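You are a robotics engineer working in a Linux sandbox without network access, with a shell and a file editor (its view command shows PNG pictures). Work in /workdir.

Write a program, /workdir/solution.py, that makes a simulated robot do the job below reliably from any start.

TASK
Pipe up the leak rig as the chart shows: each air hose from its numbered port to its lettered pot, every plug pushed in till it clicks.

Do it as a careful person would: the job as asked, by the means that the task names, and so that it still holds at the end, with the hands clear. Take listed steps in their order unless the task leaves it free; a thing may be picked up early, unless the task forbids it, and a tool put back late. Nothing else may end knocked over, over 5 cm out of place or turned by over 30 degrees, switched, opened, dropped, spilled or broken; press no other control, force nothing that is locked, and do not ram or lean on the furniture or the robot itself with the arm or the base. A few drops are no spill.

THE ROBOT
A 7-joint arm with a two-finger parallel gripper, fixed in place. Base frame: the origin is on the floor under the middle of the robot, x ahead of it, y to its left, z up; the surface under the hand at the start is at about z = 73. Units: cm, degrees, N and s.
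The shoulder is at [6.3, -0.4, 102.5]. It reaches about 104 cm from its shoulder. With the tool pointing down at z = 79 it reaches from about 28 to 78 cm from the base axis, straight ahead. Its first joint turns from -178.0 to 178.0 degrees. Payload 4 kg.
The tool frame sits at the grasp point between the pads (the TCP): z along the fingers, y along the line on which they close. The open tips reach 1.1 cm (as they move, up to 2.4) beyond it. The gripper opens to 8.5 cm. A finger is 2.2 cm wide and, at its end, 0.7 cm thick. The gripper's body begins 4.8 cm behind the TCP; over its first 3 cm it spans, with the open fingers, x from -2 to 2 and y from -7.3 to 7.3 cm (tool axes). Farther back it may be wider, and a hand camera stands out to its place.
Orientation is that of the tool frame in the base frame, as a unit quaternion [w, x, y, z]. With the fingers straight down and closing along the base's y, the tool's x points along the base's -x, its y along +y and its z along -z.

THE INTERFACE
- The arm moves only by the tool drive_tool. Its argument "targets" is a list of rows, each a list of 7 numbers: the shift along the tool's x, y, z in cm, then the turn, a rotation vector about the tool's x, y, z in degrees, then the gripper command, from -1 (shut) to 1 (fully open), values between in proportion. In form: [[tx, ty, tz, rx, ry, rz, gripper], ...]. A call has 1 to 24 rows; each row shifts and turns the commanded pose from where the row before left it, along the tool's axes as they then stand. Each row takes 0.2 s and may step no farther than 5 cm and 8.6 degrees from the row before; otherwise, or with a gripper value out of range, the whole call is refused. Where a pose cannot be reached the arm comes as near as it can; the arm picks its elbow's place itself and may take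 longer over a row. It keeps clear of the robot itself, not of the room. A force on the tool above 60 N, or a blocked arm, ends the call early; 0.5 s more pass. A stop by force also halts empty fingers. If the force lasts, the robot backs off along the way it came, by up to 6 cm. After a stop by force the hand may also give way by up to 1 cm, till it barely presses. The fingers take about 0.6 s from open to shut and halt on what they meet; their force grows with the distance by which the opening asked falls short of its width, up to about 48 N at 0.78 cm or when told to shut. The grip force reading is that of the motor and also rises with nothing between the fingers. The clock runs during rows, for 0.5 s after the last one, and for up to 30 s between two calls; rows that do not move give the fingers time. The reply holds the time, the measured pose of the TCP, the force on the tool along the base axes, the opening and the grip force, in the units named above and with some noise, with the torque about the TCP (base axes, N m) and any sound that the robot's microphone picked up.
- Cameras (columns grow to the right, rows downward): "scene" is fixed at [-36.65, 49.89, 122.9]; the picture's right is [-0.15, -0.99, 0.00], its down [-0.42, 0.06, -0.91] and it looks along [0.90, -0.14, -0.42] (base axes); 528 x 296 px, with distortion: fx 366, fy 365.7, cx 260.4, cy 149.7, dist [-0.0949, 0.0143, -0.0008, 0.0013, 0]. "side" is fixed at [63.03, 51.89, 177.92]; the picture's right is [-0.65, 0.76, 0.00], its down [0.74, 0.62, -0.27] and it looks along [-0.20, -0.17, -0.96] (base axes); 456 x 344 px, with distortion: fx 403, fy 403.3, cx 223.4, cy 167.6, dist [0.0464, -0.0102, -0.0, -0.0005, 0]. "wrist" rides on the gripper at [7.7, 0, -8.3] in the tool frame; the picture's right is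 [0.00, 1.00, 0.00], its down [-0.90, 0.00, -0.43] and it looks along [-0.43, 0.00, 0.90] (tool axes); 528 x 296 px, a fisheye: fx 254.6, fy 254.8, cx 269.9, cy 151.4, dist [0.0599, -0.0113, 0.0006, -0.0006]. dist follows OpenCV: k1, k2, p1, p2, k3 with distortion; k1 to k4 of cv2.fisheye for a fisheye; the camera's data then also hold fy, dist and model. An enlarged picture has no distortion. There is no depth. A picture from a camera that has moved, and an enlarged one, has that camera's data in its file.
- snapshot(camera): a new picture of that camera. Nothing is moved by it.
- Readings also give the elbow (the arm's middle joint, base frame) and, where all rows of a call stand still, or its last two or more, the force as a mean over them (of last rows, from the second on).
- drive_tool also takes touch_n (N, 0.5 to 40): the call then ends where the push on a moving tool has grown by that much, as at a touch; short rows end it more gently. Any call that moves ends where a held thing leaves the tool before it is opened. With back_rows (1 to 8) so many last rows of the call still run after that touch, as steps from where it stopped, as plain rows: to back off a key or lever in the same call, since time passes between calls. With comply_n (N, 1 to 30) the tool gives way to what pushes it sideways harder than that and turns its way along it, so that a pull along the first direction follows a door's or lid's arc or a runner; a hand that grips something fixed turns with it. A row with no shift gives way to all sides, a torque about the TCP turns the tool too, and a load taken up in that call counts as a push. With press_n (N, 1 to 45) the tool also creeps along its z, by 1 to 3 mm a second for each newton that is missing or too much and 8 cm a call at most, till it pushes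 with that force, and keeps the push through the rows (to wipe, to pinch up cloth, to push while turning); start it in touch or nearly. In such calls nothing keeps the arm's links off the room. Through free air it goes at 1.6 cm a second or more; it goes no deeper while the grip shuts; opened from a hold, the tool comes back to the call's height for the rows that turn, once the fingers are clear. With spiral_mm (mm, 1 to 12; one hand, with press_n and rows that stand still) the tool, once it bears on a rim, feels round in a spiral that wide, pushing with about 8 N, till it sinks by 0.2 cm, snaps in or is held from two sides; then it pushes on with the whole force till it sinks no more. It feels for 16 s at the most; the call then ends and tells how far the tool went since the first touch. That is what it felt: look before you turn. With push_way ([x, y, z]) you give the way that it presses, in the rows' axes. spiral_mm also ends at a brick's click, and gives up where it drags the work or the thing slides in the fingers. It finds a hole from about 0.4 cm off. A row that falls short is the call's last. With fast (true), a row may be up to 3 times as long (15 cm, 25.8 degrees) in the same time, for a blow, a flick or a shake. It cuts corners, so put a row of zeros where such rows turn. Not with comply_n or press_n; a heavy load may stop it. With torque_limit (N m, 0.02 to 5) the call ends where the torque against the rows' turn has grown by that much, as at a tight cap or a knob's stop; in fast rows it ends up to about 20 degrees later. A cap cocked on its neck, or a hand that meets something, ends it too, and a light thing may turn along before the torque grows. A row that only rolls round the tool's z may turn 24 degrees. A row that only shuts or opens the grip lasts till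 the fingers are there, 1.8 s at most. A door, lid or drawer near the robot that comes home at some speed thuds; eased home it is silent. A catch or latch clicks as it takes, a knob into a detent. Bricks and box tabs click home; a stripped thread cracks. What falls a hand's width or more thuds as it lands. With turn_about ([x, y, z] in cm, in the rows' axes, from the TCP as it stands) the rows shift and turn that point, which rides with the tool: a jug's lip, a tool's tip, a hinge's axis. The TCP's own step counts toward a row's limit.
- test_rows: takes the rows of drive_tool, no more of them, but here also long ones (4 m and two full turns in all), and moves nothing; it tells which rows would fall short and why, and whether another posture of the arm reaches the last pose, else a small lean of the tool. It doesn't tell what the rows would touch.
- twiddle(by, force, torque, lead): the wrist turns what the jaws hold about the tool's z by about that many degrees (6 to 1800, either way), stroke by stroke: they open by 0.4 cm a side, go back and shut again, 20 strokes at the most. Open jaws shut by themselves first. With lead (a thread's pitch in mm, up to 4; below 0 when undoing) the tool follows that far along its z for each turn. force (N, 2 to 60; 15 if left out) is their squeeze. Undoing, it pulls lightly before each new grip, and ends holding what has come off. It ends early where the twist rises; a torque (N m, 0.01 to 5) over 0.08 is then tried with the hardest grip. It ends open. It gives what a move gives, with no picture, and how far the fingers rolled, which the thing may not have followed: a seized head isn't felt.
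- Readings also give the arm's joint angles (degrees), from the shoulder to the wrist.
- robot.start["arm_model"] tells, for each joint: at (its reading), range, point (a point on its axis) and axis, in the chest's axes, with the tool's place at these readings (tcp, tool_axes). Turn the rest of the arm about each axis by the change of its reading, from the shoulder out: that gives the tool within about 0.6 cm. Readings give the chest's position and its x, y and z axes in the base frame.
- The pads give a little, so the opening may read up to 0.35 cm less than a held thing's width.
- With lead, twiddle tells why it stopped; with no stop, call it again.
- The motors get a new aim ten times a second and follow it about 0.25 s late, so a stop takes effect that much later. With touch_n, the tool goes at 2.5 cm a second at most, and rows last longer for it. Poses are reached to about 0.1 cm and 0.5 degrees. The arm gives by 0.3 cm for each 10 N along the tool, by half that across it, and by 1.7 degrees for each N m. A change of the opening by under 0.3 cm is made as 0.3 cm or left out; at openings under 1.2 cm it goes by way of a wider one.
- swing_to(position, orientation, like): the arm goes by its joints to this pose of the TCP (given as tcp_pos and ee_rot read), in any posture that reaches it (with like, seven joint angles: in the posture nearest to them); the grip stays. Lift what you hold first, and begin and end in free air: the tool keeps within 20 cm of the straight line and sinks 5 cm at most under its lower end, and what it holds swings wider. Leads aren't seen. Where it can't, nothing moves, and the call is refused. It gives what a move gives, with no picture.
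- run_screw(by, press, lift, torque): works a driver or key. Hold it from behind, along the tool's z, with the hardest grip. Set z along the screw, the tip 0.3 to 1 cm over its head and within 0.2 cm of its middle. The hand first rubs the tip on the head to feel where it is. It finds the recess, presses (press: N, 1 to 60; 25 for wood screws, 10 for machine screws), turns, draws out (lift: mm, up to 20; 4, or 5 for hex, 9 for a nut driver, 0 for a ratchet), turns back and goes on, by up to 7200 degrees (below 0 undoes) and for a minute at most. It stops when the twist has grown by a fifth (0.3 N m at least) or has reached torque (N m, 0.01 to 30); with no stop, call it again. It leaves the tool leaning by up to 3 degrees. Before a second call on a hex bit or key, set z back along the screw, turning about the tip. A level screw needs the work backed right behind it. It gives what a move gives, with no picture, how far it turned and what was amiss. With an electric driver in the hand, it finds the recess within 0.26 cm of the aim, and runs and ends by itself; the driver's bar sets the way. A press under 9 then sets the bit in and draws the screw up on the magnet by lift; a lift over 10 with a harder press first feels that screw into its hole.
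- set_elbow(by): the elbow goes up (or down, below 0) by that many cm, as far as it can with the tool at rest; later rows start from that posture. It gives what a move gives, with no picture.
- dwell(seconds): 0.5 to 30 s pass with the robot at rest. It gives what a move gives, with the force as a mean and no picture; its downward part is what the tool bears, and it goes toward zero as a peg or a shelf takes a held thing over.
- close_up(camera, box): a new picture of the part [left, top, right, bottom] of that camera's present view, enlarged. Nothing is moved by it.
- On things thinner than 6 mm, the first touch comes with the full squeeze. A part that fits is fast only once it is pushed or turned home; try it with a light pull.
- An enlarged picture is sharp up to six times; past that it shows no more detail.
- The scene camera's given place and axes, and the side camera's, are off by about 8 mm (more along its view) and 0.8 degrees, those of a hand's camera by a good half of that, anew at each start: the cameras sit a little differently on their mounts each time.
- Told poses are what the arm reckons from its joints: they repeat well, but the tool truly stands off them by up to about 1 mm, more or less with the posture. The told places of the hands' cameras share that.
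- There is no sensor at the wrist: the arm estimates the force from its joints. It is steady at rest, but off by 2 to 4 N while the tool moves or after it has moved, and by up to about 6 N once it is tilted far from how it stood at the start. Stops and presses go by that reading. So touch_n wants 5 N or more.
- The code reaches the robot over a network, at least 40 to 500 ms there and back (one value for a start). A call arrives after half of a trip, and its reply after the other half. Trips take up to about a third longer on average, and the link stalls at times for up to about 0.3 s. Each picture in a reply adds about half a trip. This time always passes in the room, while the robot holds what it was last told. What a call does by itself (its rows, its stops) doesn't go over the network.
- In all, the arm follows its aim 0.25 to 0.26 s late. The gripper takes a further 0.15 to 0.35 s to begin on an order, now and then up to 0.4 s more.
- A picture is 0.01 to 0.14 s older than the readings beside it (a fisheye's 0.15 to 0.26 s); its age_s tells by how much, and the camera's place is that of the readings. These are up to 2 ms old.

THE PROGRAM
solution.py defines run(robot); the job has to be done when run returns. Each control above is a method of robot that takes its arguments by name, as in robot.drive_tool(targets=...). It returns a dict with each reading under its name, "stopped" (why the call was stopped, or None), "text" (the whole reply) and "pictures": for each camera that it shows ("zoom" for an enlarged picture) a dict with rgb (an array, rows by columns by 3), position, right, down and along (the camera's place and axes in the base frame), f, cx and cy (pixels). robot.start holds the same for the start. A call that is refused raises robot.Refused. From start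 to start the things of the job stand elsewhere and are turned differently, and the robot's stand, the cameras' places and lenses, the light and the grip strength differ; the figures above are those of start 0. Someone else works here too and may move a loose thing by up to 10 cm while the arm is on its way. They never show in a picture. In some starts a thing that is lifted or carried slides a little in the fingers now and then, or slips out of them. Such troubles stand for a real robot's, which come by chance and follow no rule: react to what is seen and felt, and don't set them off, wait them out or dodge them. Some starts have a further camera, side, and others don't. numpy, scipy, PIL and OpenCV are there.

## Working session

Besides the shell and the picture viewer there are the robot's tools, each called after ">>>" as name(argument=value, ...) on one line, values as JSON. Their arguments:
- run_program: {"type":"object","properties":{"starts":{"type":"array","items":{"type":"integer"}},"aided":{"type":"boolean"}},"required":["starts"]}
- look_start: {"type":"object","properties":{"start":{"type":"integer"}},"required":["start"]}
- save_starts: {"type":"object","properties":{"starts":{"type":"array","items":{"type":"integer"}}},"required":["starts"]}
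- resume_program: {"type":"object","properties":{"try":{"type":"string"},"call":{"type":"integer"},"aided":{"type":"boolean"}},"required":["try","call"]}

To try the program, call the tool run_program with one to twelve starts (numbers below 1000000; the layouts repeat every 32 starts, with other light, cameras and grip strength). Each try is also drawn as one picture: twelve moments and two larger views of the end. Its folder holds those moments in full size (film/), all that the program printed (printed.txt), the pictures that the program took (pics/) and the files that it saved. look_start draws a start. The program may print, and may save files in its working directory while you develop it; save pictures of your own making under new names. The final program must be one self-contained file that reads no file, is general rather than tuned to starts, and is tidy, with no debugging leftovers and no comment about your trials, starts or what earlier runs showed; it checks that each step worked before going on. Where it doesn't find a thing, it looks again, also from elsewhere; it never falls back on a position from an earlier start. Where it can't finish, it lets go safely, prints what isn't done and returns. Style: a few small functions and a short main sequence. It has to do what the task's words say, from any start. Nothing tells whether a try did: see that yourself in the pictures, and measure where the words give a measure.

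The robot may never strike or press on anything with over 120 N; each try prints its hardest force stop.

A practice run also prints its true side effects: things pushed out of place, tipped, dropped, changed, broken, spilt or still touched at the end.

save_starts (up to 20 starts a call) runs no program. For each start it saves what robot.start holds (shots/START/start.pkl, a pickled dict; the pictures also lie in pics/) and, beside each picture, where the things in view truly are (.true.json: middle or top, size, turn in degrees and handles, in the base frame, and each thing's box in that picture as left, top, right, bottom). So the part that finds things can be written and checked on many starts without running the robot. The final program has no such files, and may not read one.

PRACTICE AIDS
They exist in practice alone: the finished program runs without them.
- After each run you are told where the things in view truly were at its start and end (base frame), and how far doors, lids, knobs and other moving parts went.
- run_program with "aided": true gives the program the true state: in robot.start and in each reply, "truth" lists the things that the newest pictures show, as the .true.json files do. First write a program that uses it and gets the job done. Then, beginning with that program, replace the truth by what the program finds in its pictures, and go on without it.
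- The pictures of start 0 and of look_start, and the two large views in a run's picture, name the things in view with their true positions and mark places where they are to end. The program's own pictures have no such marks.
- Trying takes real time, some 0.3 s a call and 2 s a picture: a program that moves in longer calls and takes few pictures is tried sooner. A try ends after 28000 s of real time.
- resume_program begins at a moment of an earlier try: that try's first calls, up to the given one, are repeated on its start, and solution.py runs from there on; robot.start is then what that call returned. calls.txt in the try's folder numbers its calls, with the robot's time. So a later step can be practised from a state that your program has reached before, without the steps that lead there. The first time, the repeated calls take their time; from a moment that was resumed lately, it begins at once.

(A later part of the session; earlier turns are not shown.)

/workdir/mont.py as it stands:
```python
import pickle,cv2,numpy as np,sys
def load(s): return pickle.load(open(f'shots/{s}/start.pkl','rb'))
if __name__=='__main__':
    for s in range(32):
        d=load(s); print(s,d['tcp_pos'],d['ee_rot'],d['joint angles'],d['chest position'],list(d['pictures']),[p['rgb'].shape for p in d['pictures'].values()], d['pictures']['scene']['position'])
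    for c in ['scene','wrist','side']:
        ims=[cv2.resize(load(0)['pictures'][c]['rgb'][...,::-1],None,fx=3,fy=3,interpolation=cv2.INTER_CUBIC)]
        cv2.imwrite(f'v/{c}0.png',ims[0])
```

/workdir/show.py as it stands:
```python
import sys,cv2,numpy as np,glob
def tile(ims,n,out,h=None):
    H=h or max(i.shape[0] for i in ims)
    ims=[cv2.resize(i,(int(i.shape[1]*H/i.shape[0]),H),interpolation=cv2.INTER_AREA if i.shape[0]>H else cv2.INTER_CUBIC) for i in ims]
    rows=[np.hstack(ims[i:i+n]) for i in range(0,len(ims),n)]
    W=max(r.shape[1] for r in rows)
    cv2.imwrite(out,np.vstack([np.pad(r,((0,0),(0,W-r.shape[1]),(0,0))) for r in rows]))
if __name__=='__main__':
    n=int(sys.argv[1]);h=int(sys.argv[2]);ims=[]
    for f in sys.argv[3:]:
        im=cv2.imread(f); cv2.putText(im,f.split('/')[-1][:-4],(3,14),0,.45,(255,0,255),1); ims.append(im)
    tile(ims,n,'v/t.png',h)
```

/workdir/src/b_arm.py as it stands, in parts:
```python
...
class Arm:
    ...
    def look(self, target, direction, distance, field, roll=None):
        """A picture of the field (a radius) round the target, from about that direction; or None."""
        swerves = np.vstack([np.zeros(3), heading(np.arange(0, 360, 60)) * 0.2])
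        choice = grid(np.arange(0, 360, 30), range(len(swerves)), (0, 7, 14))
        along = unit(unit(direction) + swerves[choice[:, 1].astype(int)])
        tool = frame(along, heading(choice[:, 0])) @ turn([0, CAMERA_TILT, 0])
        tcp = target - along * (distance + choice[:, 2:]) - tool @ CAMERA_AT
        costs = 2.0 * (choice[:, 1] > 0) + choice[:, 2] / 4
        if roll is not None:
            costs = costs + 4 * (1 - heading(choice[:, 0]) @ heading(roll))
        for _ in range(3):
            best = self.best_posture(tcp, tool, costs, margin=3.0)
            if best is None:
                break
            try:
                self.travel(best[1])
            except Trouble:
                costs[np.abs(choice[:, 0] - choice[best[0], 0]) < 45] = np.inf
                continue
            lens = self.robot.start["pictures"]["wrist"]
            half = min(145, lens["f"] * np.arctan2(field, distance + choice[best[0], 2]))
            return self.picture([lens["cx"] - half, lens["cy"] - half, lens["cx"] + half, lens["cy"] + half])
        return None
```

>>> run_program(starts=[0,1,2,3,4,5,6,7,8,9,10,11], aided=true)

```text
start 0: the program crashed; ended at 3 s after 2 calls; force stops 0; side effects: none; picture: runs/014_start0/film.png
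truly, at the start (base frame, cm): air hose middle [21.2, 58.3, 73.3]; hose plug middle [24.6, 49.2, 73.7], turned 48.0 degrees; hose plug middle [28.2, 51.6, 73.7], turned 57.0 degrees; air hose middle [65.4, 17.0, 73.3]; hose plug middle [56.2, 20.2, 73.7], turned -134.0 degrees; hose plug middle [58.5, 23.9, 73.7], turned 91.0 degrees; air hose middle [23.5, 65.1, 73.3]; hose plug middle [29.4, 57.5, 73.7], turned 83.0 degrees; hose plug middle [32.2, 60.9, 73.7], turned -158.0 degrees; air hose middle [81.0, 27.7, 73.3]; hose plug middle [71.6, 30.0, 73.7], turned -169.0 degrees; hose plug middle [73.6, 33.9, 73.7], turned 75.0 degrees; air hose middle [30.7, 70.4, 73.3]; hose plug middle [35.8, 62.2, 73.7], turned 83.0 degrees; hose plug middle [38.9, 65.3, 73.7], turned 162.0 degrees
truly, at the end (base frame, cm): air hose middle [21.2, 58.3, 73.3]; hose plug middle [24.6, 49.2, 73.7], turned 48.0 degrees; hose plug middle [28.2, 51.6, 73.7], turned 57.0 degrees; air hose middle [65.4, 17.0, 73.3]; hose plug middle [56.2, 20.2, 73.7], turned -134.0 degrees; hose plug middle [58.5, 23.9, 73.7], turned 91.0 degrees; air hose middle [23.5, 65.1, 73.3]; hose plug middle [29.4, 57.5, 73.7], turned 83.0 degrees; hose plug middle [32.2, 60.9, 73.7], turned -158.0 degrees; air hose middle [81.0, 27.7, 73.3]; hose plug middle [71.6, 30.0, 73.7], turned -169.0 degrees; hose plug middle [73.6, 33.9, 73.7], turned 75.0 degrees; air hose middle [30.7, 70.4, 73.3]; hose plug middle [35.8, 62.2, 73.7], turned 83.0 degrees; hose plug middle [38.9, 65.3, 73.7], turned 162.0 degrees
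Traceback (most recent call last):
  File "solution.py", line 526, in run
    TAG[0] = 'find'; find_rig(arm, bench); print('rig', bench.origin, bearing(bench.axes[:, 0]), len(LOG))
                     ~~~~~~~~^^^^^^^^^^^^
  File "solution.py", line 449, in find_rig
    view = arm.look(spot, 0.2 * unit(spot * [1, 1, 0]) - UP, 50, 32)
  File "solution.py", line 351, in look
    return self.picture([lens["cx"] - half, lens["cy"] - half, lens["cx"] + half, lens["cy"] + half])
           ~~~~~~~~~~~~^^^^^^^^^^^^^^^^^^^^^^^^^^^^^^^^^^^^^^^^^^^^^^^^^^^^^^^^^^^^^^^^^^^^^^^^^^^^^^
  File "solution.py", line 517, in _picture
    r = self.robot.close_up(camera="wrist", box=[float(e) for e in box])
Refused: 296.3471384542285 is not a number from 0 to 296

start 1: the program crashed; ended at 3 s after 2 calls; force stops 0; side effects: none; picture: runs/014_start1/film.png
truly, at the start (base frame, cm): air hose middle [16.0, 46.5, 73.3]; hose plug middle [21.7, 38.6, 73.7], turned 63.0 degrees; hose plug middle [24.6, 42.0, 73.7], turned 75.0 degrees; air hose middle [54.9, 0.8, 73.3]; hose plug middle [48.0, 7.6, 73.7], turned -159.0 degrees; hose plug middle [51.7, 10.0, 73.7], turned 66.0 degrees; air hose middle [19.7, 54.2, 73.3]; hose plug middle [25.8, 46.6, 73.7], turned 87.0 degrees; hose plug middle [28.5, 50.1, 73.7], turned 140.0 degrees; air hose middle [74.2, 15.3, 73.3]; hose plug middle [64.6, 16.8, 73.7], turned -164.0 degrees; hose plug middle [66.2, 20.8, 73.7], turned 80.0 degrees; air hose middle [27.2, 59.9, 73.3]; hose plug middle [32.3, 51.7, 73.7], turned 80.0 degrees; hose plug middle [35.4, 54.8, 73.7], turned 133.0 degrees; hose chart middle [53.0, 55.9, 86.3], turned -49.0 degrees
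truly, at the end (base frame, cm): air hose middle [16.0, 46.5, 73.3]; hose plug middle [21.7, 38.6, 73.7], turned 63.0 degrees; hose plug middle [24.6, 42.0, 73.7], turned 75.0 degrees; air hose middle [54.9, 0.8, 73.3]; hose plug middle [48.0, 7.6, 73.7], turned -159.0 degrees; hose plug middle [51.7, 10.0, 73.7], turned 66.0 degrees; air hose middle [19.7, 54.2, 73.3]; hose plug middle [25.8, 46.6, 73.7], turned 87.0 degrees; hose plug middle [28.5, 50.1, 73.7], turned 140.0 degrees; air hose middle [74.2, 15.3, 73.3]; hose plug middle [64.6, 16.8, 73.7], turned -164.0 degrees; hose plug middle [66.2, 20.8, 73.7], turned 80.0 degrees; air hose middle [27.2, 59.9, 73.3]; hose plug middle [32.3, 51.7, 73.7], turned 80.0 degrees; hose plug middle [35.4, 54.8, 73.7], turned 133.0 degrees
Traceback (most recent call last):
  File "solution.py", line 526, in run
    TAG[0] = 'find'; find_rig(arm, bench); print('rig', bench.origin, bearing(bench.axes[:, 0]), len(LOG))
                     ~~~~~~~~^^^^^^^^^^^^
  File "solution.py", line 449, in find_rig
    view = arm.look(spot, 0.2 * unit(spot * [1, 1, 0]) - UP, 50, 32)
  File "solution.py", line 351, in look
    return self.picture([lens["cx"] - half, lens["cy"] - half, lens["cx"] + half, lens["cy"] + half])
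           ~~~~~~~~~~~~^^^^^^^^^^^^^^^^^^^^^^^^^^^^^^^^^^^^^^^^^^^^^^^^^^^^^^^^^^^^^^^^^^^^^^^^^^^^^^
  File "solution.py", line 517, in _picture
    r = self.robot.close_up(camera="wrist", box=[float(e) for e in box])
Refused: 296.3471384542285 is not a number from 0 to 296

start 2: the program crashed; ended at 3 s after 2 calls; force stops 0; side effects: none; picture: runs/014_start2/film.png
truly, at the start (base frame, cm): air hose middle [11.7, 47.6, 73.3]; hose plug middle [20.8, 44.3, 73.7], turned -103.0 degrees; hose plug middle [21.3, 48.6, 73.7], turned -100.0 degrees; air hose middle [64.6, 4.7, 73.3]; hose plug middle [57.1, 10.8, 73.7], turned -155.0 degrees; hose plug middle [60.6, 13.5, 73.7], turned 76.0 degrees; air hose middle [24.3, 53.1, 73.3]; hose plug middle [29.3, 44.8, 73.7], turned 145.0 degrees; hose plug middle [32.5, 47.8, 73.7], turned 130.0 degrees; air hose middle [71.1, 8.4, 73.3]; hose plug middle [65.0, 16.0, 73.7], turned 161.0 degrees; hose plug middle [68.9, 17.9, 73.7], turned 38.0 degrees; air hose middle [34.2, 64.4, 73.3]; hose plug middle [38.0, 55.5, 73.7], turned 72.0 degrees; hose plug middle [41.5, 58.1, 73.7], turned 124.0 degrees; hose chart middle [56.3, 65.5, 86.3], turned -48.0 degrees
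truly, at the end (base frame, cm): air hose middle [11.7, 47.6, 73.3]; hose plug middle [20.8, 44.3, 73.7], turned -103.0 degrees; hose plug middle [21.3, 48.6, 73.7], turned -100.0 degrees; air hose middle [64.6, 4.7, 73.3]; hose plug middle [57.1, 10.8, 73.7], turned -155.0 degrees; hose plug middle [60.6, 13.5, 73.7], turned 76.0 degrees; air hose middle [24.3, 53.1, 73.3]; hose plug middle [29.3, 44.8, 73.7], turned 145.0 degrees; hose plug middle [32.5, 47.8, 73.7], turned 130.0 degrees; air hose middle [71.1, 8.4, 73.3]; hose plug middle [65.0, 16.0, 73.7], turned 161.0 degrees; hose plug middle [68.9, 17.9, 73.7], turned 38.0 degrees; air hose middle [34.2, 64.4, 73.3]; hose plug middle [38.0, 55.5, 73.7], turned 72.0 degrees; hose plug middle [41.5, 58.1, 73.7], turned 124.0 degrees
Traceback (most recent call last):
  File "solution.py", line 526, in run
    TAG[0] = 'find'; find_rig(arm, bench); print('rig', bench.origin, bearing(bench.axes[:, 0]), len(LOG))
                     ~~~~~~~~^^^^^^^^^^^^
  File "solution.py", line 449, in find_rig
    view = arm.look(spot, 0.2 * unit(spot * [1, 1, 0]) - UP, 50, 32)
  File "solution.py", line 351, in look
    return self.picture([lens["cx"] - half, lens["cy"] - half, lens["cx"] + half, lens["cy"] + half])
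           ~~~~~~~~~~~~^^^^^^^^^^^^^^^^^^^^^^^^^^^^^^^^^^^^^^^^^^^^^^^^^^^^^^^^^^^^^^^^^^^^^^^^^^^^^^
  File "solution.py", line 517, in _picture
    r = self.robot.close_up(camera="wrist", box=[float(e) for e in box])
Refused: 296.3471384542285 is not a number from 0 to 296

start 3: the program crashed; ended at 2 s after 2 calls; force stops 0; side effects: none; picture: runs/014_start3/film.png
truly, at the start (base frame, cm): air hose middle [21.9, 54.7, 73.3]; hose plug middle [23.9, 45.0, 73.7], turned 59.0 degrees; hose plug middle [26.3, 46.8, 73.7], turned 22.0 degrees; air hose middle [65.1, 5.3, 73.3]; hose plug middle [58.7, 12.6, 73.7], turned -164.0 degrees; hose plug middle [62.6, 14.7, 73.7], turned 61.0 degrees; air hose middle [31.7, 60.7, 73.8]; hose plug middle [34.2, 51.9, 73.7], turned 8.0 degrees; hose plug middle [37.5, 53.6, 73.9], turned 17.0 degrees; air hose middle [80.2, 17.2, 73.3]; hose plug middle [72.2, 22.7, 73.7], turned 170.0 degrees; hose plug middle [75.5, 25.7, 73.7], turned 55.0 degrees; air hose middle [31.8, 65.2, 73.3]; hose plug middle [37.0, 57.0, 73.7], turned 161.0 degrees; hose plug middle [40.1, 60.1, 73.7], turned 131.0 degrees
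truly, at the end (base frame, cm): air hose middle [21.9, 54.7, 73.3]; hose plug middle [23.9, 45.0, 73.7], turned 59.0 degrees; hose plug middle [26.3, 46.8, 73.7], turned 22.0 degrees; air hose middle [65.1, 5.3, 73.3]; hose plug middle [58.7, 12.6, 73.7], turned -164.0 degrees; hose plug middle [62.6, 14.7, 73.7], turned 61.0 degrees; air hose middle [31.7, 60.7, 73.8]; hose plug middle [34.2, 51.9, 73.7], turned 8.0 degrees; hose plug middle [37.5, 53.6, 73.9], turned 17.0 degrees; air hose middle [80.2, 17.2, 73.3]; hose plug middle [72.2, 22.7, 73.7], turned 170.0 degrees; hose plug middle [75.5, 25.7, 73.7], turned 55.0 degrees; air hose middle [31.8, 65.2, 73.3]; hose plug middle [37.0, 57.0, 73.7], turned 161.0 degrees; hose plug middle [40.1, 60.1, 73.7], turned 131.0 degrees
Traceback (most recent call last):
  File "solution.py", line 526, in run
    TAG[0] = 'find'; find_rig(arm, bench); print('rig', bench.origin, bearing(bench.axes[:, 0]), len(LOG))
                     ~~~~~~~~^^^^^^^^^^^^
  File "solution.py", line 449, in find_rig
    view = arm.look(spot, 0.2 * unit(spot * [1, 1, 0]) - UP, 50, 32)
  File "solution.py", line 351, in look
    return self.picture([lens["cx"] - half, lens["cy"] - half, lens["cx"] + half, lens["cy"] + half])
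           ~~~~~~~~~~~~^^^^^^^^^^^^^^^^^^^^^^^^^^^^^^^^^^^^^^^^^^^^^^^^^^^^^^^^^^^^^^^^^^^^^^^^^^^^^^
  File "solution.py", line 517, in _picture
    r = self.robot.close_up(camera="wrist", box=[float(e) for e in box])
Refused: 296.3471384542285 is not a number from 0 to 296

start 4: the program crashed; ended at 3 s after 2 calls; force stops 0; side effects: none; picture: runs/014_start4/film.png
truly, at the start (base frame, cm): air hose middle [13.0, 45.8, 73.3]; hose plug middle [18.4, 37.7, 73.7], turned 61.0 degrees; hose plug middle [21.4, 40.9, 73.7], turned 73.0 degrees; air hose middle [56.2, 0.4, 73.3]; hose plug middle [49.9, 7.8, 73.7], turned -165.0 degrees; hose plug middle [53.8, 9.9, 73.7], turned 61.0 degrees; air hose middle [16.0, 54.3, 73.3]; hose plug middle [21.9, 46.6, 73.7], turned 86.0 degrees; hose plug middle [24.7, 50.0, 73.7], turned 138.0 degrees; air hose middle [71.7, 14.3, 73.3]; hose plug middle [62.1, 15.7, 73.7], turned -163.0 degrees; hose plug middle [63.7, 19.8, 73.7], turned 81.0 degrees; air hose middle [27.0, 58.6, 73.3]; hose plug middle [32.4, 50.6, 73.7], turned 82.0 degrees; hose plug middle [35.4, 53.8, 73.7], turned 135.0 degrees
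truly, at the end (base frame, cm): air hose middle [13.0, 45.8, 73.3]; hose plug middle [18.4, 37.7, 73.7], turned 61.0 degrees; hose plug middle [21.4, 40.9, 73.7], turned 73.0 degrees; air hose middle [56.2, 0.4, 73.3]; hose plug middle [49.9, 7.8, 73.7], turned -165.0 degrees; hose plug middle [53.8, 9.9, 73.7], turned 61.0 degrees; air hose middle [16.0, 54.3, 73.3]; hose plug middle [21.9, 46.6, 73.7], turned 86.0 degrees; hose plug middle [24.7, 50.0, 73.7], turned 138.0 degrees; air hose middle [71.7, 14.3, 73.3]; hose plug middle [62.1, 15.7, 73.7], turned -163.0 degrees; hose plug middle [63.7, 19.8, 73.7], turned 81.0 degrees; air hose middle [27.0, 58.6, 73.3]; hose plug middle [32.4, 50.6, 73.7], turned 82.0 degrees; hose plug middle [35.4, 53.8, 73.7], turned 135.0 degrees
Traceback (most recent call last):
  File "solution.py", line 526, in run
    TAG[0] = 'find'; find_rig(arm, bench); print('rig', bench.origin, bearing(bench.axes[:, 0]), len(LOG))
                     ~~~~~~~~^^^^^^^^^^^^
  File "solution.py", line 449, in find_rig
    view = arm.look(spot, 0.2 * unit(spot * [1, 1, 0]) - UP, 50, 32)
  File "solution.py", line 351, in look
    return self.picture([lens["cx"] - half, lens["cy"] - half, lens["cx"] + half, lens["cy"] + half])
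           ~~~~~~~~~~~~^^^^^^^^^^^^^^^^^^^^^^^^^^^^^^^^^^^^^^^^^^^^^^^^^^^^^^^^^^^^^^^^^^^^^^^^^^^^^^
  File "solution.py", line 517, in _picture
    r = self.robot.close_up(camera="wrist", box=[float(e) for e in box])
Refused: 296.3471384542285 is not a number from 0 to 296

start 5: the program crashed; ended at 2 s after 2 calls; force stops 0; side effects: none; picture: runs/014_start5/film.png
truly, at the start (base frame, cm): air hose middle [15.6, 64.5, 73.3]; hose plug middle [17.1, 54.9, 73.7], turned 36.0 degrees; hose plug middle [21.2, 56.5, 73.7], turned 49.0 degrees; air hose middle [61.4, 17.7, 73.3]; hose plug middle [52.7, 22.1, 73.7], turned -142.0 degrees; hose plug middle [55.5, 25.5, 73.7], turned 83.0 degrees; air hose middle [23.4, 66.8, 73.3]; hose plug middle [27.1, 57.8, 73.7], turned 71.0 degrees; hose plug middle [30.7, 60.3, 73.7], turned 123.0 degrees; air hose middle [67.6, 24.5, 73.3]; hose plug middle [60.2, 30.9, 73.7], turned 164.0 degrees; hose plug middle [63.8, 33.5, 73.7], turned 48.0 degrees; air hose middle [28.2, 75.6, 73.3]; hose plug middle [33.2, 67.3, 73.7], turned 80.0 degrees; hose plug middle [36.3, 70.4, 73.7], turned 132.0 degrees
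truly, at the end (base frame, cm): air hose middle [15.6, 64.5, 73.3]; hose plug middle [17.1, 54.9, 73.7], turned 36.0 degrees; hose plug middle [21.2, 56.5, 73.7], turned 49.0 degrees; air hose middle [61.4, 17.7, 73.3]; hose plug middle [52.7, 22.1, 73.7], turned -142.0 degrees; hose plug middle [55.5, 25.5, 73.7], turned 83.0 degrees; air hose middle [23.4, 66.8, 73.3]; hose plug middle [27.1, 57.8, 73.7], turned 71.0 degrees; hose plug middle [30.7, 60.3, 73.7], turned 123.0 degrees; air hose middle [67.6, 24.5, 73.3]; hose plug middle [60.2, 30.9, 73.7], turned 164.0 degrees; hose plug middle [63.8, 33.5, 73.7], turned 48.0 degrees; air hose middle [28.2, 75.6, 73.3]; hose plug middle [33.2, 67.3, 73.7], turned 80.0 degrees; hose plug middle [36.3, 70.4, 73.7], turned 132.0 degrees
Traceback (most recent call last):
  File "solution.py", line 526, in run
    TAG[0] = 'find'; find_rig(arm, bench); print('rig', bench.origin, bearing(bench.axes[:, 0]), len(LOG))
                     ~~~~~~~~^^^^^^^^^^^^
  File "solution.py", line 449, in find_rig
    view = arm.look(spot, 0.2 * unit(spot * [1, 1, 0]) - UP, 50, 32)
  File "solution.py", line 351, in look
    return self.picture([lens["cx"] - half, lens["cy"] - half, lens["cx"] + half, lens["cy"] + half])
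           ~~~~~~~~~~~~^^^^^^^^^^^^^^^^^^^^^^^^^^^^^^^^^^^^^^^^^^^^^^^^^^^^^^^^^^^^^^^^^^^^^^^^^^^^^^
  File "solution.py", line 517, in _picture
    r = self.robot.close_up(camera="wrist", box=[float(e) for e in box])
Refused: 296.3471384542285 is not a number from 0 to 296

start 6: the program crashed; ended at 2 s after 2 calls; force stops 0; side effects: none; picture: runs/014_start6/film.png
truly, at the start (base frame, cm): air hose middle [19.3, 59.8, 73.3]; hose plug middle [21.8, 50.4, 73.7], turned 43.0 degrees; hose plug middle [25.7, 52.5, 73.7], turned 55.0 degrees; air hose middle [62.5, 12.0, 73.3]; hose plug middle [53.8, 16.2, 73.7], turned -141.0 degrees; hose plug middle [56.5, 19.6, 73.7], turned 84.0 degrees; air hose middle [23.0, 68.0, 73.3]; hose plug middle [26.0, 58.8, 73.7], turned 67.0 degrees; hose plug middle [29.8, 61.1, 73.7], turned 119.0 degrees; air hose middle [77.4, 24.6, 73.3]; hose plug middle [70.8, 31.7, 73.7], turned 158.0 degrees; hose plug middle [74.6, 33.9, 73.7], turned 42.0 degrees; air hose middle [31.5, 69.5, 73.3]; hose plug middle [37.7, 62.1, 73.7], turned 89.0 degrees; hose plug middle [40.4, 65.7, 73.7], turned 142.0 degrees
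truly, at the end (base frame, cm): air hose middle [19.3, 59.8, 73.3]; hose plug middle [21.8, 50.4, 73.7], turned 43.0 degrees; hose plug middle [25.7, 52.5, 73.7], turned 55.0 degrees; air hose middle [62.5, 12.0, 73.3]; hose plug middle [53.8, 16.2, 73.7], turned -141.0 degrees; hose plug middle [56.5, 19.6, 73.7], turned 84.0 degrees; air hose middle [23.0, 68.0, 73.3]; hose plug middle [26.0, 58.8, 73.7], turned 67.0 degrees; hose plug middle [29.8, 61.1, 73.7], turned 119.0 degrees; air hose middle [77.4, 24.6, 73.3]; hose plug middle [70.8, 31.7, 73.7], turned 158.0 degrees; hose plug middle [74.6, 33.9, 73.7], turned 42.0 degrees; air hose middle [31.5, 69.5, 73.3]; hose plug middle [37.7, 62.1, 73.7], turned 89.0 degrees; hose plug middle [40.4, 65.7, 73.7], turned 142.0 degrees
Traceback (most recent call last):
  File "solution.py", line 526, in run
    TAG[0] = 'find'; find_rig(arm, bench); print('rig', bench.origin, bearing(bench.axes[:, 0]), len(LOG))
                     ~~~~~~~~^^^^^^^^^^^^
  File "solution.py", line 449, in find_rig
    view = arm.look(spot, 0.2 * unit(spot * [1, 1, 0]) - UP, 50, 32)
  File "solution.py", line 351, in look
    return self.picture([lens["cx"] - half, lens["cy"] - half, lens["cx"] + half, lens["cy"] + half])
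           ~~~~~~~~~~~~^^^^^^^^^^^^^^^^^^^^^^^^^^^^^^^^^^^^^^^^^^^^^^^^^^^^^^^^^^^^^^^^^^^^^^^^^^^^^^
  File "solution.py", line 517, in _picture
    r = self.robot.close_up(camera="wrist", box=[float(e) for e in box])
Refused: 296.3471384542285 is not a number from 0 to 296

start 7: the program crashed; ended at 3 s after 2 calls; force stops 0; side effects: none; picture: runs/014_start7/film.png
truly, at the start (base frame, cm): air hose middle [3.9, 62.9, 73.3]; hose plug middle [10.3, 55.6, 73.7], turned 69.0 degrees; hose plug middle [12.8, 59.2, 73.7], turned 81.0 degrees; air hose middle [56.4, 17.8, 73.3]; hose plug middle [48.7, 23.7, 73.7], turned -152.0 degrees; hose plug middle [52.1, 26.5, 73.7], turned 73.0 degrees; air hose middle [13.7, 69.5, 73.3]; hose plug middle [18.0, 60.8, 73.7], turned 75.0 degrees; hose plug middle [21.4, 63.5, 73.7], turned 127.0 degrees; air hose middle [63.3, 25.1, 73.3]; hose plug middle [56.5, 32.0, 73.7], turned 159.0 degrees; hose plug middle [60.2, 34.3, 73.7], turned 44.0 degrees; air hose middle [19.9, 73.9, 73.3]; hose plug middle [25.1, 65.8, 73.7], turned 81.0 degrees; hose plug middle [28.2, 68.9, 73.7], turned 134.0 degrees
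truly, at the end (base frame, cm): air hose middle [3.9, 62.9, 73.3]; hose plug middle [10.3, 55.6, 73.7], turned 69.0 degrees; hose plug middle [12.8, 59.2, 73.7], turned 81.0 degrees; air hose middle [56.4, 17.8, 73.3]; hose plug middle [48.7, 23.7, 73.7], turned -152.0 degrees; hose plug middle [52.1, 26.5, 73.7], turned 73.0 degrees; air hose middle [13.7, 69.5, 73.3]; hose plug middle [18.0, 60.8, 73.7], turned 75.0 degrees; hose plug middle [21.4, 63.5, 73.7], turned 127.0 degrees; air hose middle [63.3, 25.1, 73.3]; hose plug middle [56.5, 32.0, 73.7], turned 159.0 degrees; hose plug middle [60.2, 34.3, 73.7], turned 44.0 degrees; air hose middle [19.9, 73.9, 73.3]; hose plug middle [25.1, 65.8, 73.7], turned 81.0 degrees; hose plug middle [28.2, 68.9, 73.7], turned 134.0 degrees
Traceback (most recent call last):
  File "solution.py", line 526, in run
    TAG[0] = 'find'; find_rig(arm, bench); print('rig', bench.origin, bearing(bench.axes[:, 0]), len(LOG))
                     ~~~~~~~~^^^^^^^^^^^^
  File "solution.py", line 449, in find_rig
    view = arm.look(spot, 0.2 * unit(spot * [1, 1, 0]) - UP, 50, 32)
  File "solution.py", line 351, in look
    return self.picture([lens["cx"] - half, lens["cy"] - half, lens["cx"] + half, lens["cy"] + half])
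           ~~~~~~~~~~~~^^^^^^^^^^^^^^^^^^^^^^^^^^^^^^^^^^^^^^^^^^^^^^^^^^^^^^^^^^^^^^^^^^^^^^^^^^^^^^
  File "solution.py", line 517, in _picture
    r = self.robot.close_up(camera="wrist", box=[float(e) for e in box])
Refused: 296.3471384542285 is not a number from 0 to 296

start 8: the program crashed; ended at 2 s after 2 calls; force stops 0; side effects: none; picture: runs/014_start8/film.png
truly, at the start (base frame, cm): air hose middle [15.5, 62.5, 73.3]; hose plug middle [23.3, 56.7, 73.7], turned 81.0 degrees; hose plug middle [25.1, 60.7, 73.7], turned 93.0 degrees; air hose middle [61.8, 15.2, 73.3]; hose plug middle [53.7, 20.6, 73.7], turned -149.0 degrees; hose plug middle [56.9, 23.6, 73.7], turned 76.0 degrees; air hose middle [22.2, 74.4, 73.3]; hose plug middle [27.7, 66.4, 73.7], turned 83.0 degrees; hose plug middle [30.7, 69.6, 73.7], turned 136.0 degrees; air hose middle [75.5, 25.9, 73.3]; hose plug middle [68.1, 32.2, 73.7], turned 165.0 degrees; hose plug middle [71.6, 34.8, 73.7], turned 49.0 degrees; air hose middle [30.5, 78.8, 73.3]; hose plug middle [36.0, 70.8, 73.7], turned 83.0 degrees; hose plug middle [39.0, 74.0, 73.7], turned 136.0 degrees
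truly, at the end (base frame, cm): air hose middle [15.5, 62.5, 73.3]; hose plug middle [23.3, 56.7, 73.7], turned 81.0 degrees; hose plug middle [25.1, 60.7, 73.7], turned 93.0 degrees; air hose middle [61.8, 15.2, 73.3]; hose plug middle [53.7, 20.6, 73.7], turned -149.0 degrees; hose plug middle [56.9, 23.6, 73.7], turned 76.0 degrees; air hose middle [22.2, 74.4, 73.3]; hose plug middle [27.7, 66.4, 73.7], turned 83.0 degrees; hose plug middle [30.7, 69.6, 73.7], turned 136.0 degrees; air hose middle [75.5, 25.9, 73.3]; hose plug middle [68.1, 32.2, 73.7], turned 165.0 degrees; hose plug middle [71.6, 34.8, 73.7], turned 49.0 degrees; air hose middle [30.5, 78.8, 73.3]; hose plug middle [36.0, 70.8, 73.7], turned 83.0 degrees; hose plug middle [39.0, 74.0, 73.7], turned 136.0 degrees
Traceback (most recent call last):
  File "solution.py", line 526, in run
    TAG[0] = 'find'; find_rig(arm, bench); print('rig', bench.origin, bearing(bench.axes[:, 0]), len(LOG))
                     ~~~~~~~~^^^^^^^^^^^^
  File "solution.py", line 449, in find_rig
    view = arm.look(spot, 0.2 * unit(spot * [1, 1, 0]) - UP, 50, 32)
  File "solution.py", line 351, in look
    return self.picture([lens["cx"] - half, lens["cy"] - half, lens["cx"] + half, lens["cy"] + half])
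           ~~~~~~~~~~~~^^^^^^^^^^^^^^^^^^^^^^^^^^^^^^^^^^^^^^^^^^^^^^^^^^^^^^^^^^^^^^^^^^^^^^^^^^^^^^
  File "solution.py", line 517, in _picture
    r = self.robot.close_up(camera="wrist", box=[float(e) for e in box])
Refused: 296.3471384542285 is not a number from 0 to 296

start 9: the program crashed; ended at 3 s after 2 calls; force stops 0; side effects: none; picture: runs/014_start9/film.png
truly, at the start (base frame, cm): air hose middle [15.7, 57.3, 73.3]; hose plug middle [24.0, 52.3, 73.7], turned -111.0 degrees; hose plug middle [25.4, 56.4, 73.7], turned -111.0 degrees; air hose middle [66.9, 20.1, 73.3]; hose plug middle [57.1, 20.5, 73.7], turned -118.0 degrees; hose plug middle [58.3, 24.7, 73.7], turned 104.0 degrees; air hose middle [26.6, 75.8, 73.5]; hose plug middle [26.2, 66.2, 73.7], turned -171.0 degrees; hose plug middle [29.4, 66.6, 73.7], turned -172.0 degrees; air hose middle [71.5, 26.5, 73.3]; hose plug middle [62.6, 30.2, 73.7], turned -170.0 degrees; hose plug middle [65.1, 33.8, 73.7], turned 67.0 degrees; air hose middle [27.6, 78.9, 73.5]; hose plug middle [35.3, 73.1, 73.7], turned 62.0 degrees; hose plug middle [36.6, 76.1, 73.7], turned 61.0 degrees
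truly, at the end (base frame, cm): air hose middle [15.7, 57.3, 73.3]; hose plug middle [24.0, 52.3, 73.7], turned -111.0 degrees; hose plug middle [25.4, 56.4, 73.7], turned -111.0 degrees; air hose middle [66.9, 20.1, 73.3]; hose plug middle [57.1, 20.5, 73.7], turned -118.0 degrees; hose plug middle [58.3, 24.7, 73.7], turned 104.0 degrees; air hose middle [26.6, 75.8, 73.5]; hose plug middle [26.2, 66.2, 73.7], turned -171.0 degrees; hose plug middle [29.4, 66.6, 73.7], turned -172.0 degrees; air hose middle [71.5, 26.5, 73.3]; hose plug middle [62.6, 30.2, 73.7], turned -170.0 degrees; hose plug middle [65.1, 33.8, 73.7], turned 67.0 degrees; air hose middle [27.6, 78.9, 73.5]; hose plug middle [35.3, 73.1, 73.7], turned 62.0 degrees; hose plug middle [36.6, 76.1, 73.7], turned 61.0 degrees
Traceback (most recent call last):
  File "solution.py", line 526, in run
    TAG[0] = 'find'; find_rig(arm, bench); print('rig', bench.origin, bearing(bench.axes[:, 0]), len(LOG))
                     ~~~~~~~~^^^^^^^^^^^^
  File "solution.py", line 449, in find_rig
    view = arm.look(spot, 0.2 * unit(spot * [1, 1, 0]) - UP, 50, 32)
  File "solution.py", line 351, in look
    return self.picture([lens["cx"] - half, lens["cy"] - half, lens["cx"] + half, lens["cy"] + half])
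           ~~~~~~~~~~~~^^^^^^^^^^^^^^^^^^^^^^^^^^^^^^^^^^^^^^^^^^^^^^^^^^^^^^^^^^^^^^^^^^^^^^^^^^^^^^
  File "solution.py", line 517, in _picture
    r = self.robot.close_up(camera="wrist", box=[float(e) for e in box])
Refused: 296.3471384542285 is not a number from 0 to 296

start 10: the program crashed; ended at 3 s after 2 calls; force stops 0; side effects: none; picture: runs/014_start10/film.png
truly, at the start (base frame, cm): air hose middle [6.6, 57.8, 73.7]; hose plug middle [12.6, 50.4, 73.7], turned 52.0 degrees; hose plug middle [14.7, 52.8, 73.7], turned 47.0 degrees; air hose middle [51.2, 11.5, 73.3]; hose plug middle [45.0, 19.1, 73.7], turned -166.0 degrees; hose plug middle [49.0, 21.0, 73.7], turned 59.0 degrees; air hose middle [8.2, 63.8, 73.5]; hose plug middle [16.6, 59.8, 73.8], turned 63.0 degrees; hose plug middle [18.2, 63.4, 73.7], turned 79.0 degrees; air hose middle [66.3, 27.0, 73.3]; hose plug middle [57.8, 31.5, 73.7], turned 177.0 degrees; hose plug middle [60.6, 34.9, 73.7], turned 61.0 degrees; air hose middle [15.2, 71.2, 73.3]; hose plug middle [23.2, 65.8, 73.7], turned 105.0 degrees; hose plug middle [24.8, 69.9, 73.7], turned 158.0 degrees
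truly, at the end (base frame, cm): air hose middle [6.6, 57.8, 73.7]; hose plug middle [12.6, 50.4, 73.7], turned 52.0 degrees; hose plug middle [14.7, 52.8, 73.7], turned 47.0 degrees; air hose middle [51.2, 11.5, 73.3]; hose plug middle [45.0, 19.1, 73.7], turned -166.0 degrees; hose plug middle [49.0, 21.0, 73.7], turned 59.0 degrees; air hose middle [8.2, 63.8, 73.5]; hose plug middle [16.6, 59.8, 73.8], turned 63.0 degrees; hose plug middle [18.2, 63.4, 73.7], turned 79.0 degrees; air hose middle [66.3, 27.0, 73.3]; hose plug middle [57.8, 31.5, 73.7], turned 177.0 degrees; hose plug middle [60.6, 34.9, 73.7], turned 61.0 degrees; air hose middle [15.2, 71.2, 73.3]; hose plug middle [23.2, 65.8, 73.7], turned 105.0 degrees; hose plug middle [24.8, 69.9, 73.7], turned 158.0 degrees
Traceback (most recent call last):
  File "solution.py", line 526, in run
    TAG[0] = 'find'; find_rig(arm, bench); print('rig', bench.origin, bearing(bench.axes[:, 0]), len(LOG))
                     ~~~~~~~~^^^^^^^^^^^^
  File "solution.py", line 449, in find_rig
    view = arm.look(spot, 0.2 * unit(spot * [1, 1, 0]) - UP, 50, 32)
  File "solution.py", line 351, in look
    return self.picture([lens["cx"] - half, lens["cy"] - half, lens["cx"] + half, lens["cy"] + half])
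           ~~~~~~~~~~~~^^^^^^^^^^^^^^^^^^^^^^^^^^^^^^^^^^^^^^^^^^^^^^^^^^^^^^^^^^^^^^^^^^^^^^^^^^^^^^
  File "solution.py", line 517, in _picture
    r = self.robot.close_up(camera="wrist", box=[float(e) for e in box])
Refused: 296.3471384542285 is not a number from 0 to 296

start 11: the program crashed; ended at 2 s after 2 calls; force stops 0; side effects: none; picture: runs/014_start11/film.png
truly, at the start (base frame, cm): air hose middle [19.9, 56.2, 73.3]; hose plug middle [28.5, 51.8, 73.7], turned 91.0 degrees; hose plug middle [29.6, 56.1, 73.7], turned 103.0 degrees; air hose middle [66.2, 12.3, 73.3]; hose plug middle [60.1, 20.0, 73.7], turned -167.0 degrees; hose plug middle [64.1, 21.9, 73.7], turned 54.0 degrees; air hose middle [26.4, 72.7, 73.3]; hose plug middle [29.7, 63.6, 73.7], turned 69.0 degrees; hose plug middle [33.4, 66.0, 73.7], turned 121.0 degrees; air hose middle [69.8, 21.8, 73.3]; hose plug middle [65.3, 30.4, 73.7], turned 150.0 degrees; hose plug middle [69.5, 31.5, 73.7], turned 27.0 degrees; air hose middle [34.1, 75.9, 73.3]; hose plug middle [37.9, 67.0, 73.7], turned 71.0 degrees; hose plug middle [41.4, 69.6, 73.7], turned 124.0 degrees
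truly, at the end (base frame, cm): air hose middle [19.9, 56.2, 73.3]; hose plug middle [28.5, 51.8, 73.7], turned 91.0 degrees; hose plug middle [29.6, 56.1, 73.7], turned 103.0 degrees; air hose middle [66.2, 12.3, 73.3]; hose plug middle [60.1, 20.0, 73.7], turned -167.0 degrees; hose plug middle [64.1, 21.9, 73.7], turned 54.0 degrees; air hose middle [26.4, 72.7, 73.3]; hose plug middle [29.7, 63.6, 73.7], turned 69.0 degrees; hose plug middle [33.4, 66.0, 73.7], turned 121.0 degrees; air hose middle [69.8, 21.8, 73.3]; hose plug middle [65.3, 30.4, 73.7], turned 150.0 degrees; hose plug middle [69.5, 31.5, 73.7], turned 27.0 degrees; air hose middle [34.1, 75.9, 73.3]; hose plug middle [37.9, 67.0, 73.7], turned 71.0 degrees; hose plug middle [41.4, 69.6, 73.7], turned 124.0 degrees
Traceback (most recent call last):
  File "solution.py", line 526, in run
    TAG[0] = 'find'; find_rig(arm, bench); print('rig', bench.origin, bearing(bench.axes[:, 0]), len(LOG))
                     ~~~~~~~~^^^^^^^^^^^^
  File "solution.py", line 449, in find_rig
    view = arm.look(spot, 0.2 * unit(spot * [1, 1, 0]) - UP, 50, 32)
  File "solution.py", line 351, in look
    return self.picture([lens["cx"] - half, lens["cy"] - half, lens["cx"] + half, lens["cy"] + half])
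           ~~~~~~~~~~~~^^^^^^^^^^^^^^^^^^^^^^^^^^^^^^^^^^^^^^^^^^^^^^^^^^^^^^^^^^^^^^^^^^^^^^^^^^^^^^
  File "solution.py", line 517, in _picture
    r = self.robot.close_up(camera="wrist", box=[float(e) for e in box])
Refused: 296.3471384542285 is not a number from 0 to 296
```

```bash
cd /workdir && rm -rf runs/014_* && sed -i 's/half = min(145, lens/half = min(135, lens/' src/b_arm.py && python3 - <<'E'
from mont import *
print([(round(load(s)['pictures']['wrist']['f']),round(load(s)['pictures']['wrist']['cx']),round(load(s)['pictures']['wrist']['cy'])) for s in range(32)])
E
cat src/a_base.py src/b_arm.py src/c_see.py src/t_survey.py > solution.py
```

```text
[(255, 270, 151), (255, 270, 151), (255, 270, 151), (255, 270, 151), (255, 270, 151), (255, 270, 151), (255, 270, 151), (255, 270, 151), (255, 270, 151), (255, 270, 151), (255, 270, 151), (255, 270, 151), (255, 270, 151), (255, 270, 151), (255, 270, 151), (255, 270, 151), (255, 270, 151), (255, 270, 151), (255, 270, 151), (255, 270, 151), (255, 270, 151), (255, 270, 151), (255, 270, 151), (255, 270, 151), (255, 270, 151), (255, 270, 151), (255, 270, 151), (255, 270, 151), (255, 270, 151), (255, 270, 151), (255, 270, 151), (255, 270, 151)]
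```

>>> run_program(starts=[9], aided=true)

```text
start 9: the program ran to its end; ended at 121 s after 46 calls; force stops 0; side effects: none; picture: runs/015_start9/film.png
truly, at the start (base frame, cm): air hose middle [15.7, 57.3, 73.3]; hose plug middle [24.0, 52.3, 73.7], turned -111.0 degrees; hose plug middle [25.4, 56.4, 73.7], turned -111.0 degrees; air hose middle [66.9, 20.1, 73.3]; hose plug middle [57.1, 20.5, 73.7], turned -118.0 degrees; hose plug middle [58.3, 24.7, 73.7], turned 104.0 degrees; air hose middle [26.6, 75.8, 73.5]; hose plug middle [26.2, 66.2, 73.7], turned -171.0 degrees; hose plug middle [29.4, 66.6, 73.7], turned -172.0 degrees; air hose middle [71.5, 26.5, 73.3]; hose plug middle [62.6, 30.2, 73.7], turned -170.0 degrees; hose plug middle [65.1, 33.8, 73.7], turned 67.0 degrees; air hose middle [27.6, 78.9, 73.5]; hose plug middle [35.3, 73.1, 73.7], turned 62.0 degrees; hose plug middle [36.6, 76.1, 73.7], turned 61.0 degrees
truly, at the end (base frame, cm): air hose middle [15.7, 57.3, 73.3]; hose plug middle [24.0, 52.3, 73.7], turned -111.0 degrees; hose plug middle [25.4, 56.4, 73.7], turned -111.0 degrees; air hose middle [66.9, 20.1, 73.3]; hose plug middle [57.1, 20.5, 73.7], turned -118.0 degrees; hose plug middle [58.3, 24.7, 73.7], turned 104.0 degrees; air hose middle [26.6, 75.8, 73.5]; hose plug middle [26.2, 66.2, 73.7], turned -171.0 degrees; hose plug middle [29.4, 66.6, 73.7], turned -172.0 degrees; air hose middle [71.5, 26.5, 73.3]; hose plug middle [62.6, 30.2, 73.7], turned -170.0 degrees; hose plug middle [65.1, 33.8, 73.7], turned 67.0 degrees; air hose middle [27.6, 78.9, 73.5]; hose plug middle [35.3, 73.1, 73.7], turned 62.0 degrees; hose plug middle [36.6, 76.1, 73.7], turned 61.0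 degrees; scrap tray middle [95.8, 14.5, 74.4], turned -45.0 degrees
rig [42.763 44.278 73.   ] -44.96445377725391 1
chart [-14.641  25.15    0.   ] -8.799999999999997 0.98947495
rig [ 42.524  43.927  73.101 -44.714   0.05   -0.466   0.255  -0.021  -0.048  -0.27 ] 69 0.01723582149272535 0.2816854966101754
chart [-14.597  25.992   0.   ] -8.600000000000001 0.9894886
real 76.98927450180054 sim 119.5
```

```bash
cd /workdir && cat > lg.py <<'E'
import pickle,sys,glob,cv2,numpy as np
from show import tile
def load(run): return pickle.load(open(glob.glob(f'runs/{run}/log.pkl')[0],'rb'))
if __name__=='__main__':
    d=load(sys.argv[1]); sel=sys.argv[4:]
    ims=[]
    for i,e in enumerate(d['log']):
        if sel and not any((s.isdigit() and int(s)==i) or (':' in s and int(s.split(':')[0])<=i<int(s.split(':')[1])) or (not s[0].isdigit() and s in e['tag']) for s in sel): continue
        im=e['pic']['rgb'][...,::-1].copy(); cv2.putText(im,f"{i} {e['tag']}",(3,22),0,.8,(255,0,255),2); ims.append(im)
    tile(ims,int(sys.argv[2]),'v/t.png',int(sys.argv[3]))
E
python3 lg.py 015_start9 4 330; cat runs/015_start9/calls.txt | tr '\n' ';'; python3 -c "
from lg import *
d=load('015_start9')
for e in d['log']: print(e['tag'],e['q'])"
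```

```text
1 2.1 s swing_to;2 2.6 s close_up;3 7.0 s swing_to;4 10.9 s swing_to;5 14.7 s swing_to;6 15.2 s close_up;7 19.6 s swing_to;8 23.2 s swing_to;9 23.7 s close_up;10 27.6 s swing_to;11 30.9 s swing_to;12 34.2 s swing_to;13 34.7 s close_up;14 38.7 s swing_to;15 41.9 s swing_to;16 45.2 s swing_to;17 45.7 s close_up;18 50.3 s swing_to;19 54.3 s swing_to;20 54.8 s close_up;21 57.6 s swing_to;22 58.1 s close_up;23 62.7 s swing_to;24 66.7 s swing_to;25 70.7 s swing_to;26 74.7 s swing_to;27 75.2 s close_up;28 78.7 s swing_to;29 81.6 s swing_to;30 82.2 s close_up;31 86.4 s swing_to;32 89.7 s swing_to;33 90.2 s close_up;34 93.2 s swing_to;35 93.7 s close_up;36 97.4 s swing_to;37 100.8 s swing_to;38 101.3 s close_up;39 105.3 s swing_to;40 105.8 s close_up;41 110.0 s swing_to;42 110.5 s close_up;43 114.8 s swing_to;44 115.3 s close_up;45 119.5 s swing_to;46 120.0 s close_up;find [ 48.   19.8  -2.5  73.4 -20.9  92.4 131.8]
chart [ 46.   21.  -38.  128.7 -55.3 -66.3  15.7]
cal [44.8 20.7 -1.9 97.2 -9.5 31.8 20.8]
cal [  86.5   65.5   17.9   35.8   33.2   97.5 -106. ]
cal [ 97.   28.9  28.6 123.1 -86.7 -26.5   8.8]
cal [ 15.2  54.9  -1.4  58.4 -48.6  86.9 114.7]
cal [ 33.6  46.   -2.2  60.1 -25.   73.2  92.2]
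cal [  68.6   36.2    2.5   61.7   25.1   82.9 -132.8]
cal [ 60.3  50.5  -0.6  48.1  19.8  80.  -62.4]
chart2 [  85.4   38.1   -1.3   93.1  100.7   52.5 -136. ]
side-1 [  86.4   37.7  -24.3  102.4   86.6   62.2 -138.2]
side-1 [ 86.9  46.6 -18.3  62.4  53.5  67.1 -51.9]
side-1 [ 67.9  39.5  -1.6  62.3   5.6  60.  -72.3]
side1 [  50.8   30.3   28.8   85.4    0.6   50.9 -118.8]
side1 [ 67.   39.2  22.9  81.9  34.5  49.2 -65.6]
side1 [ 12.4  47.2  -2.   47.5 -11.8  71.7 -12.5]
```

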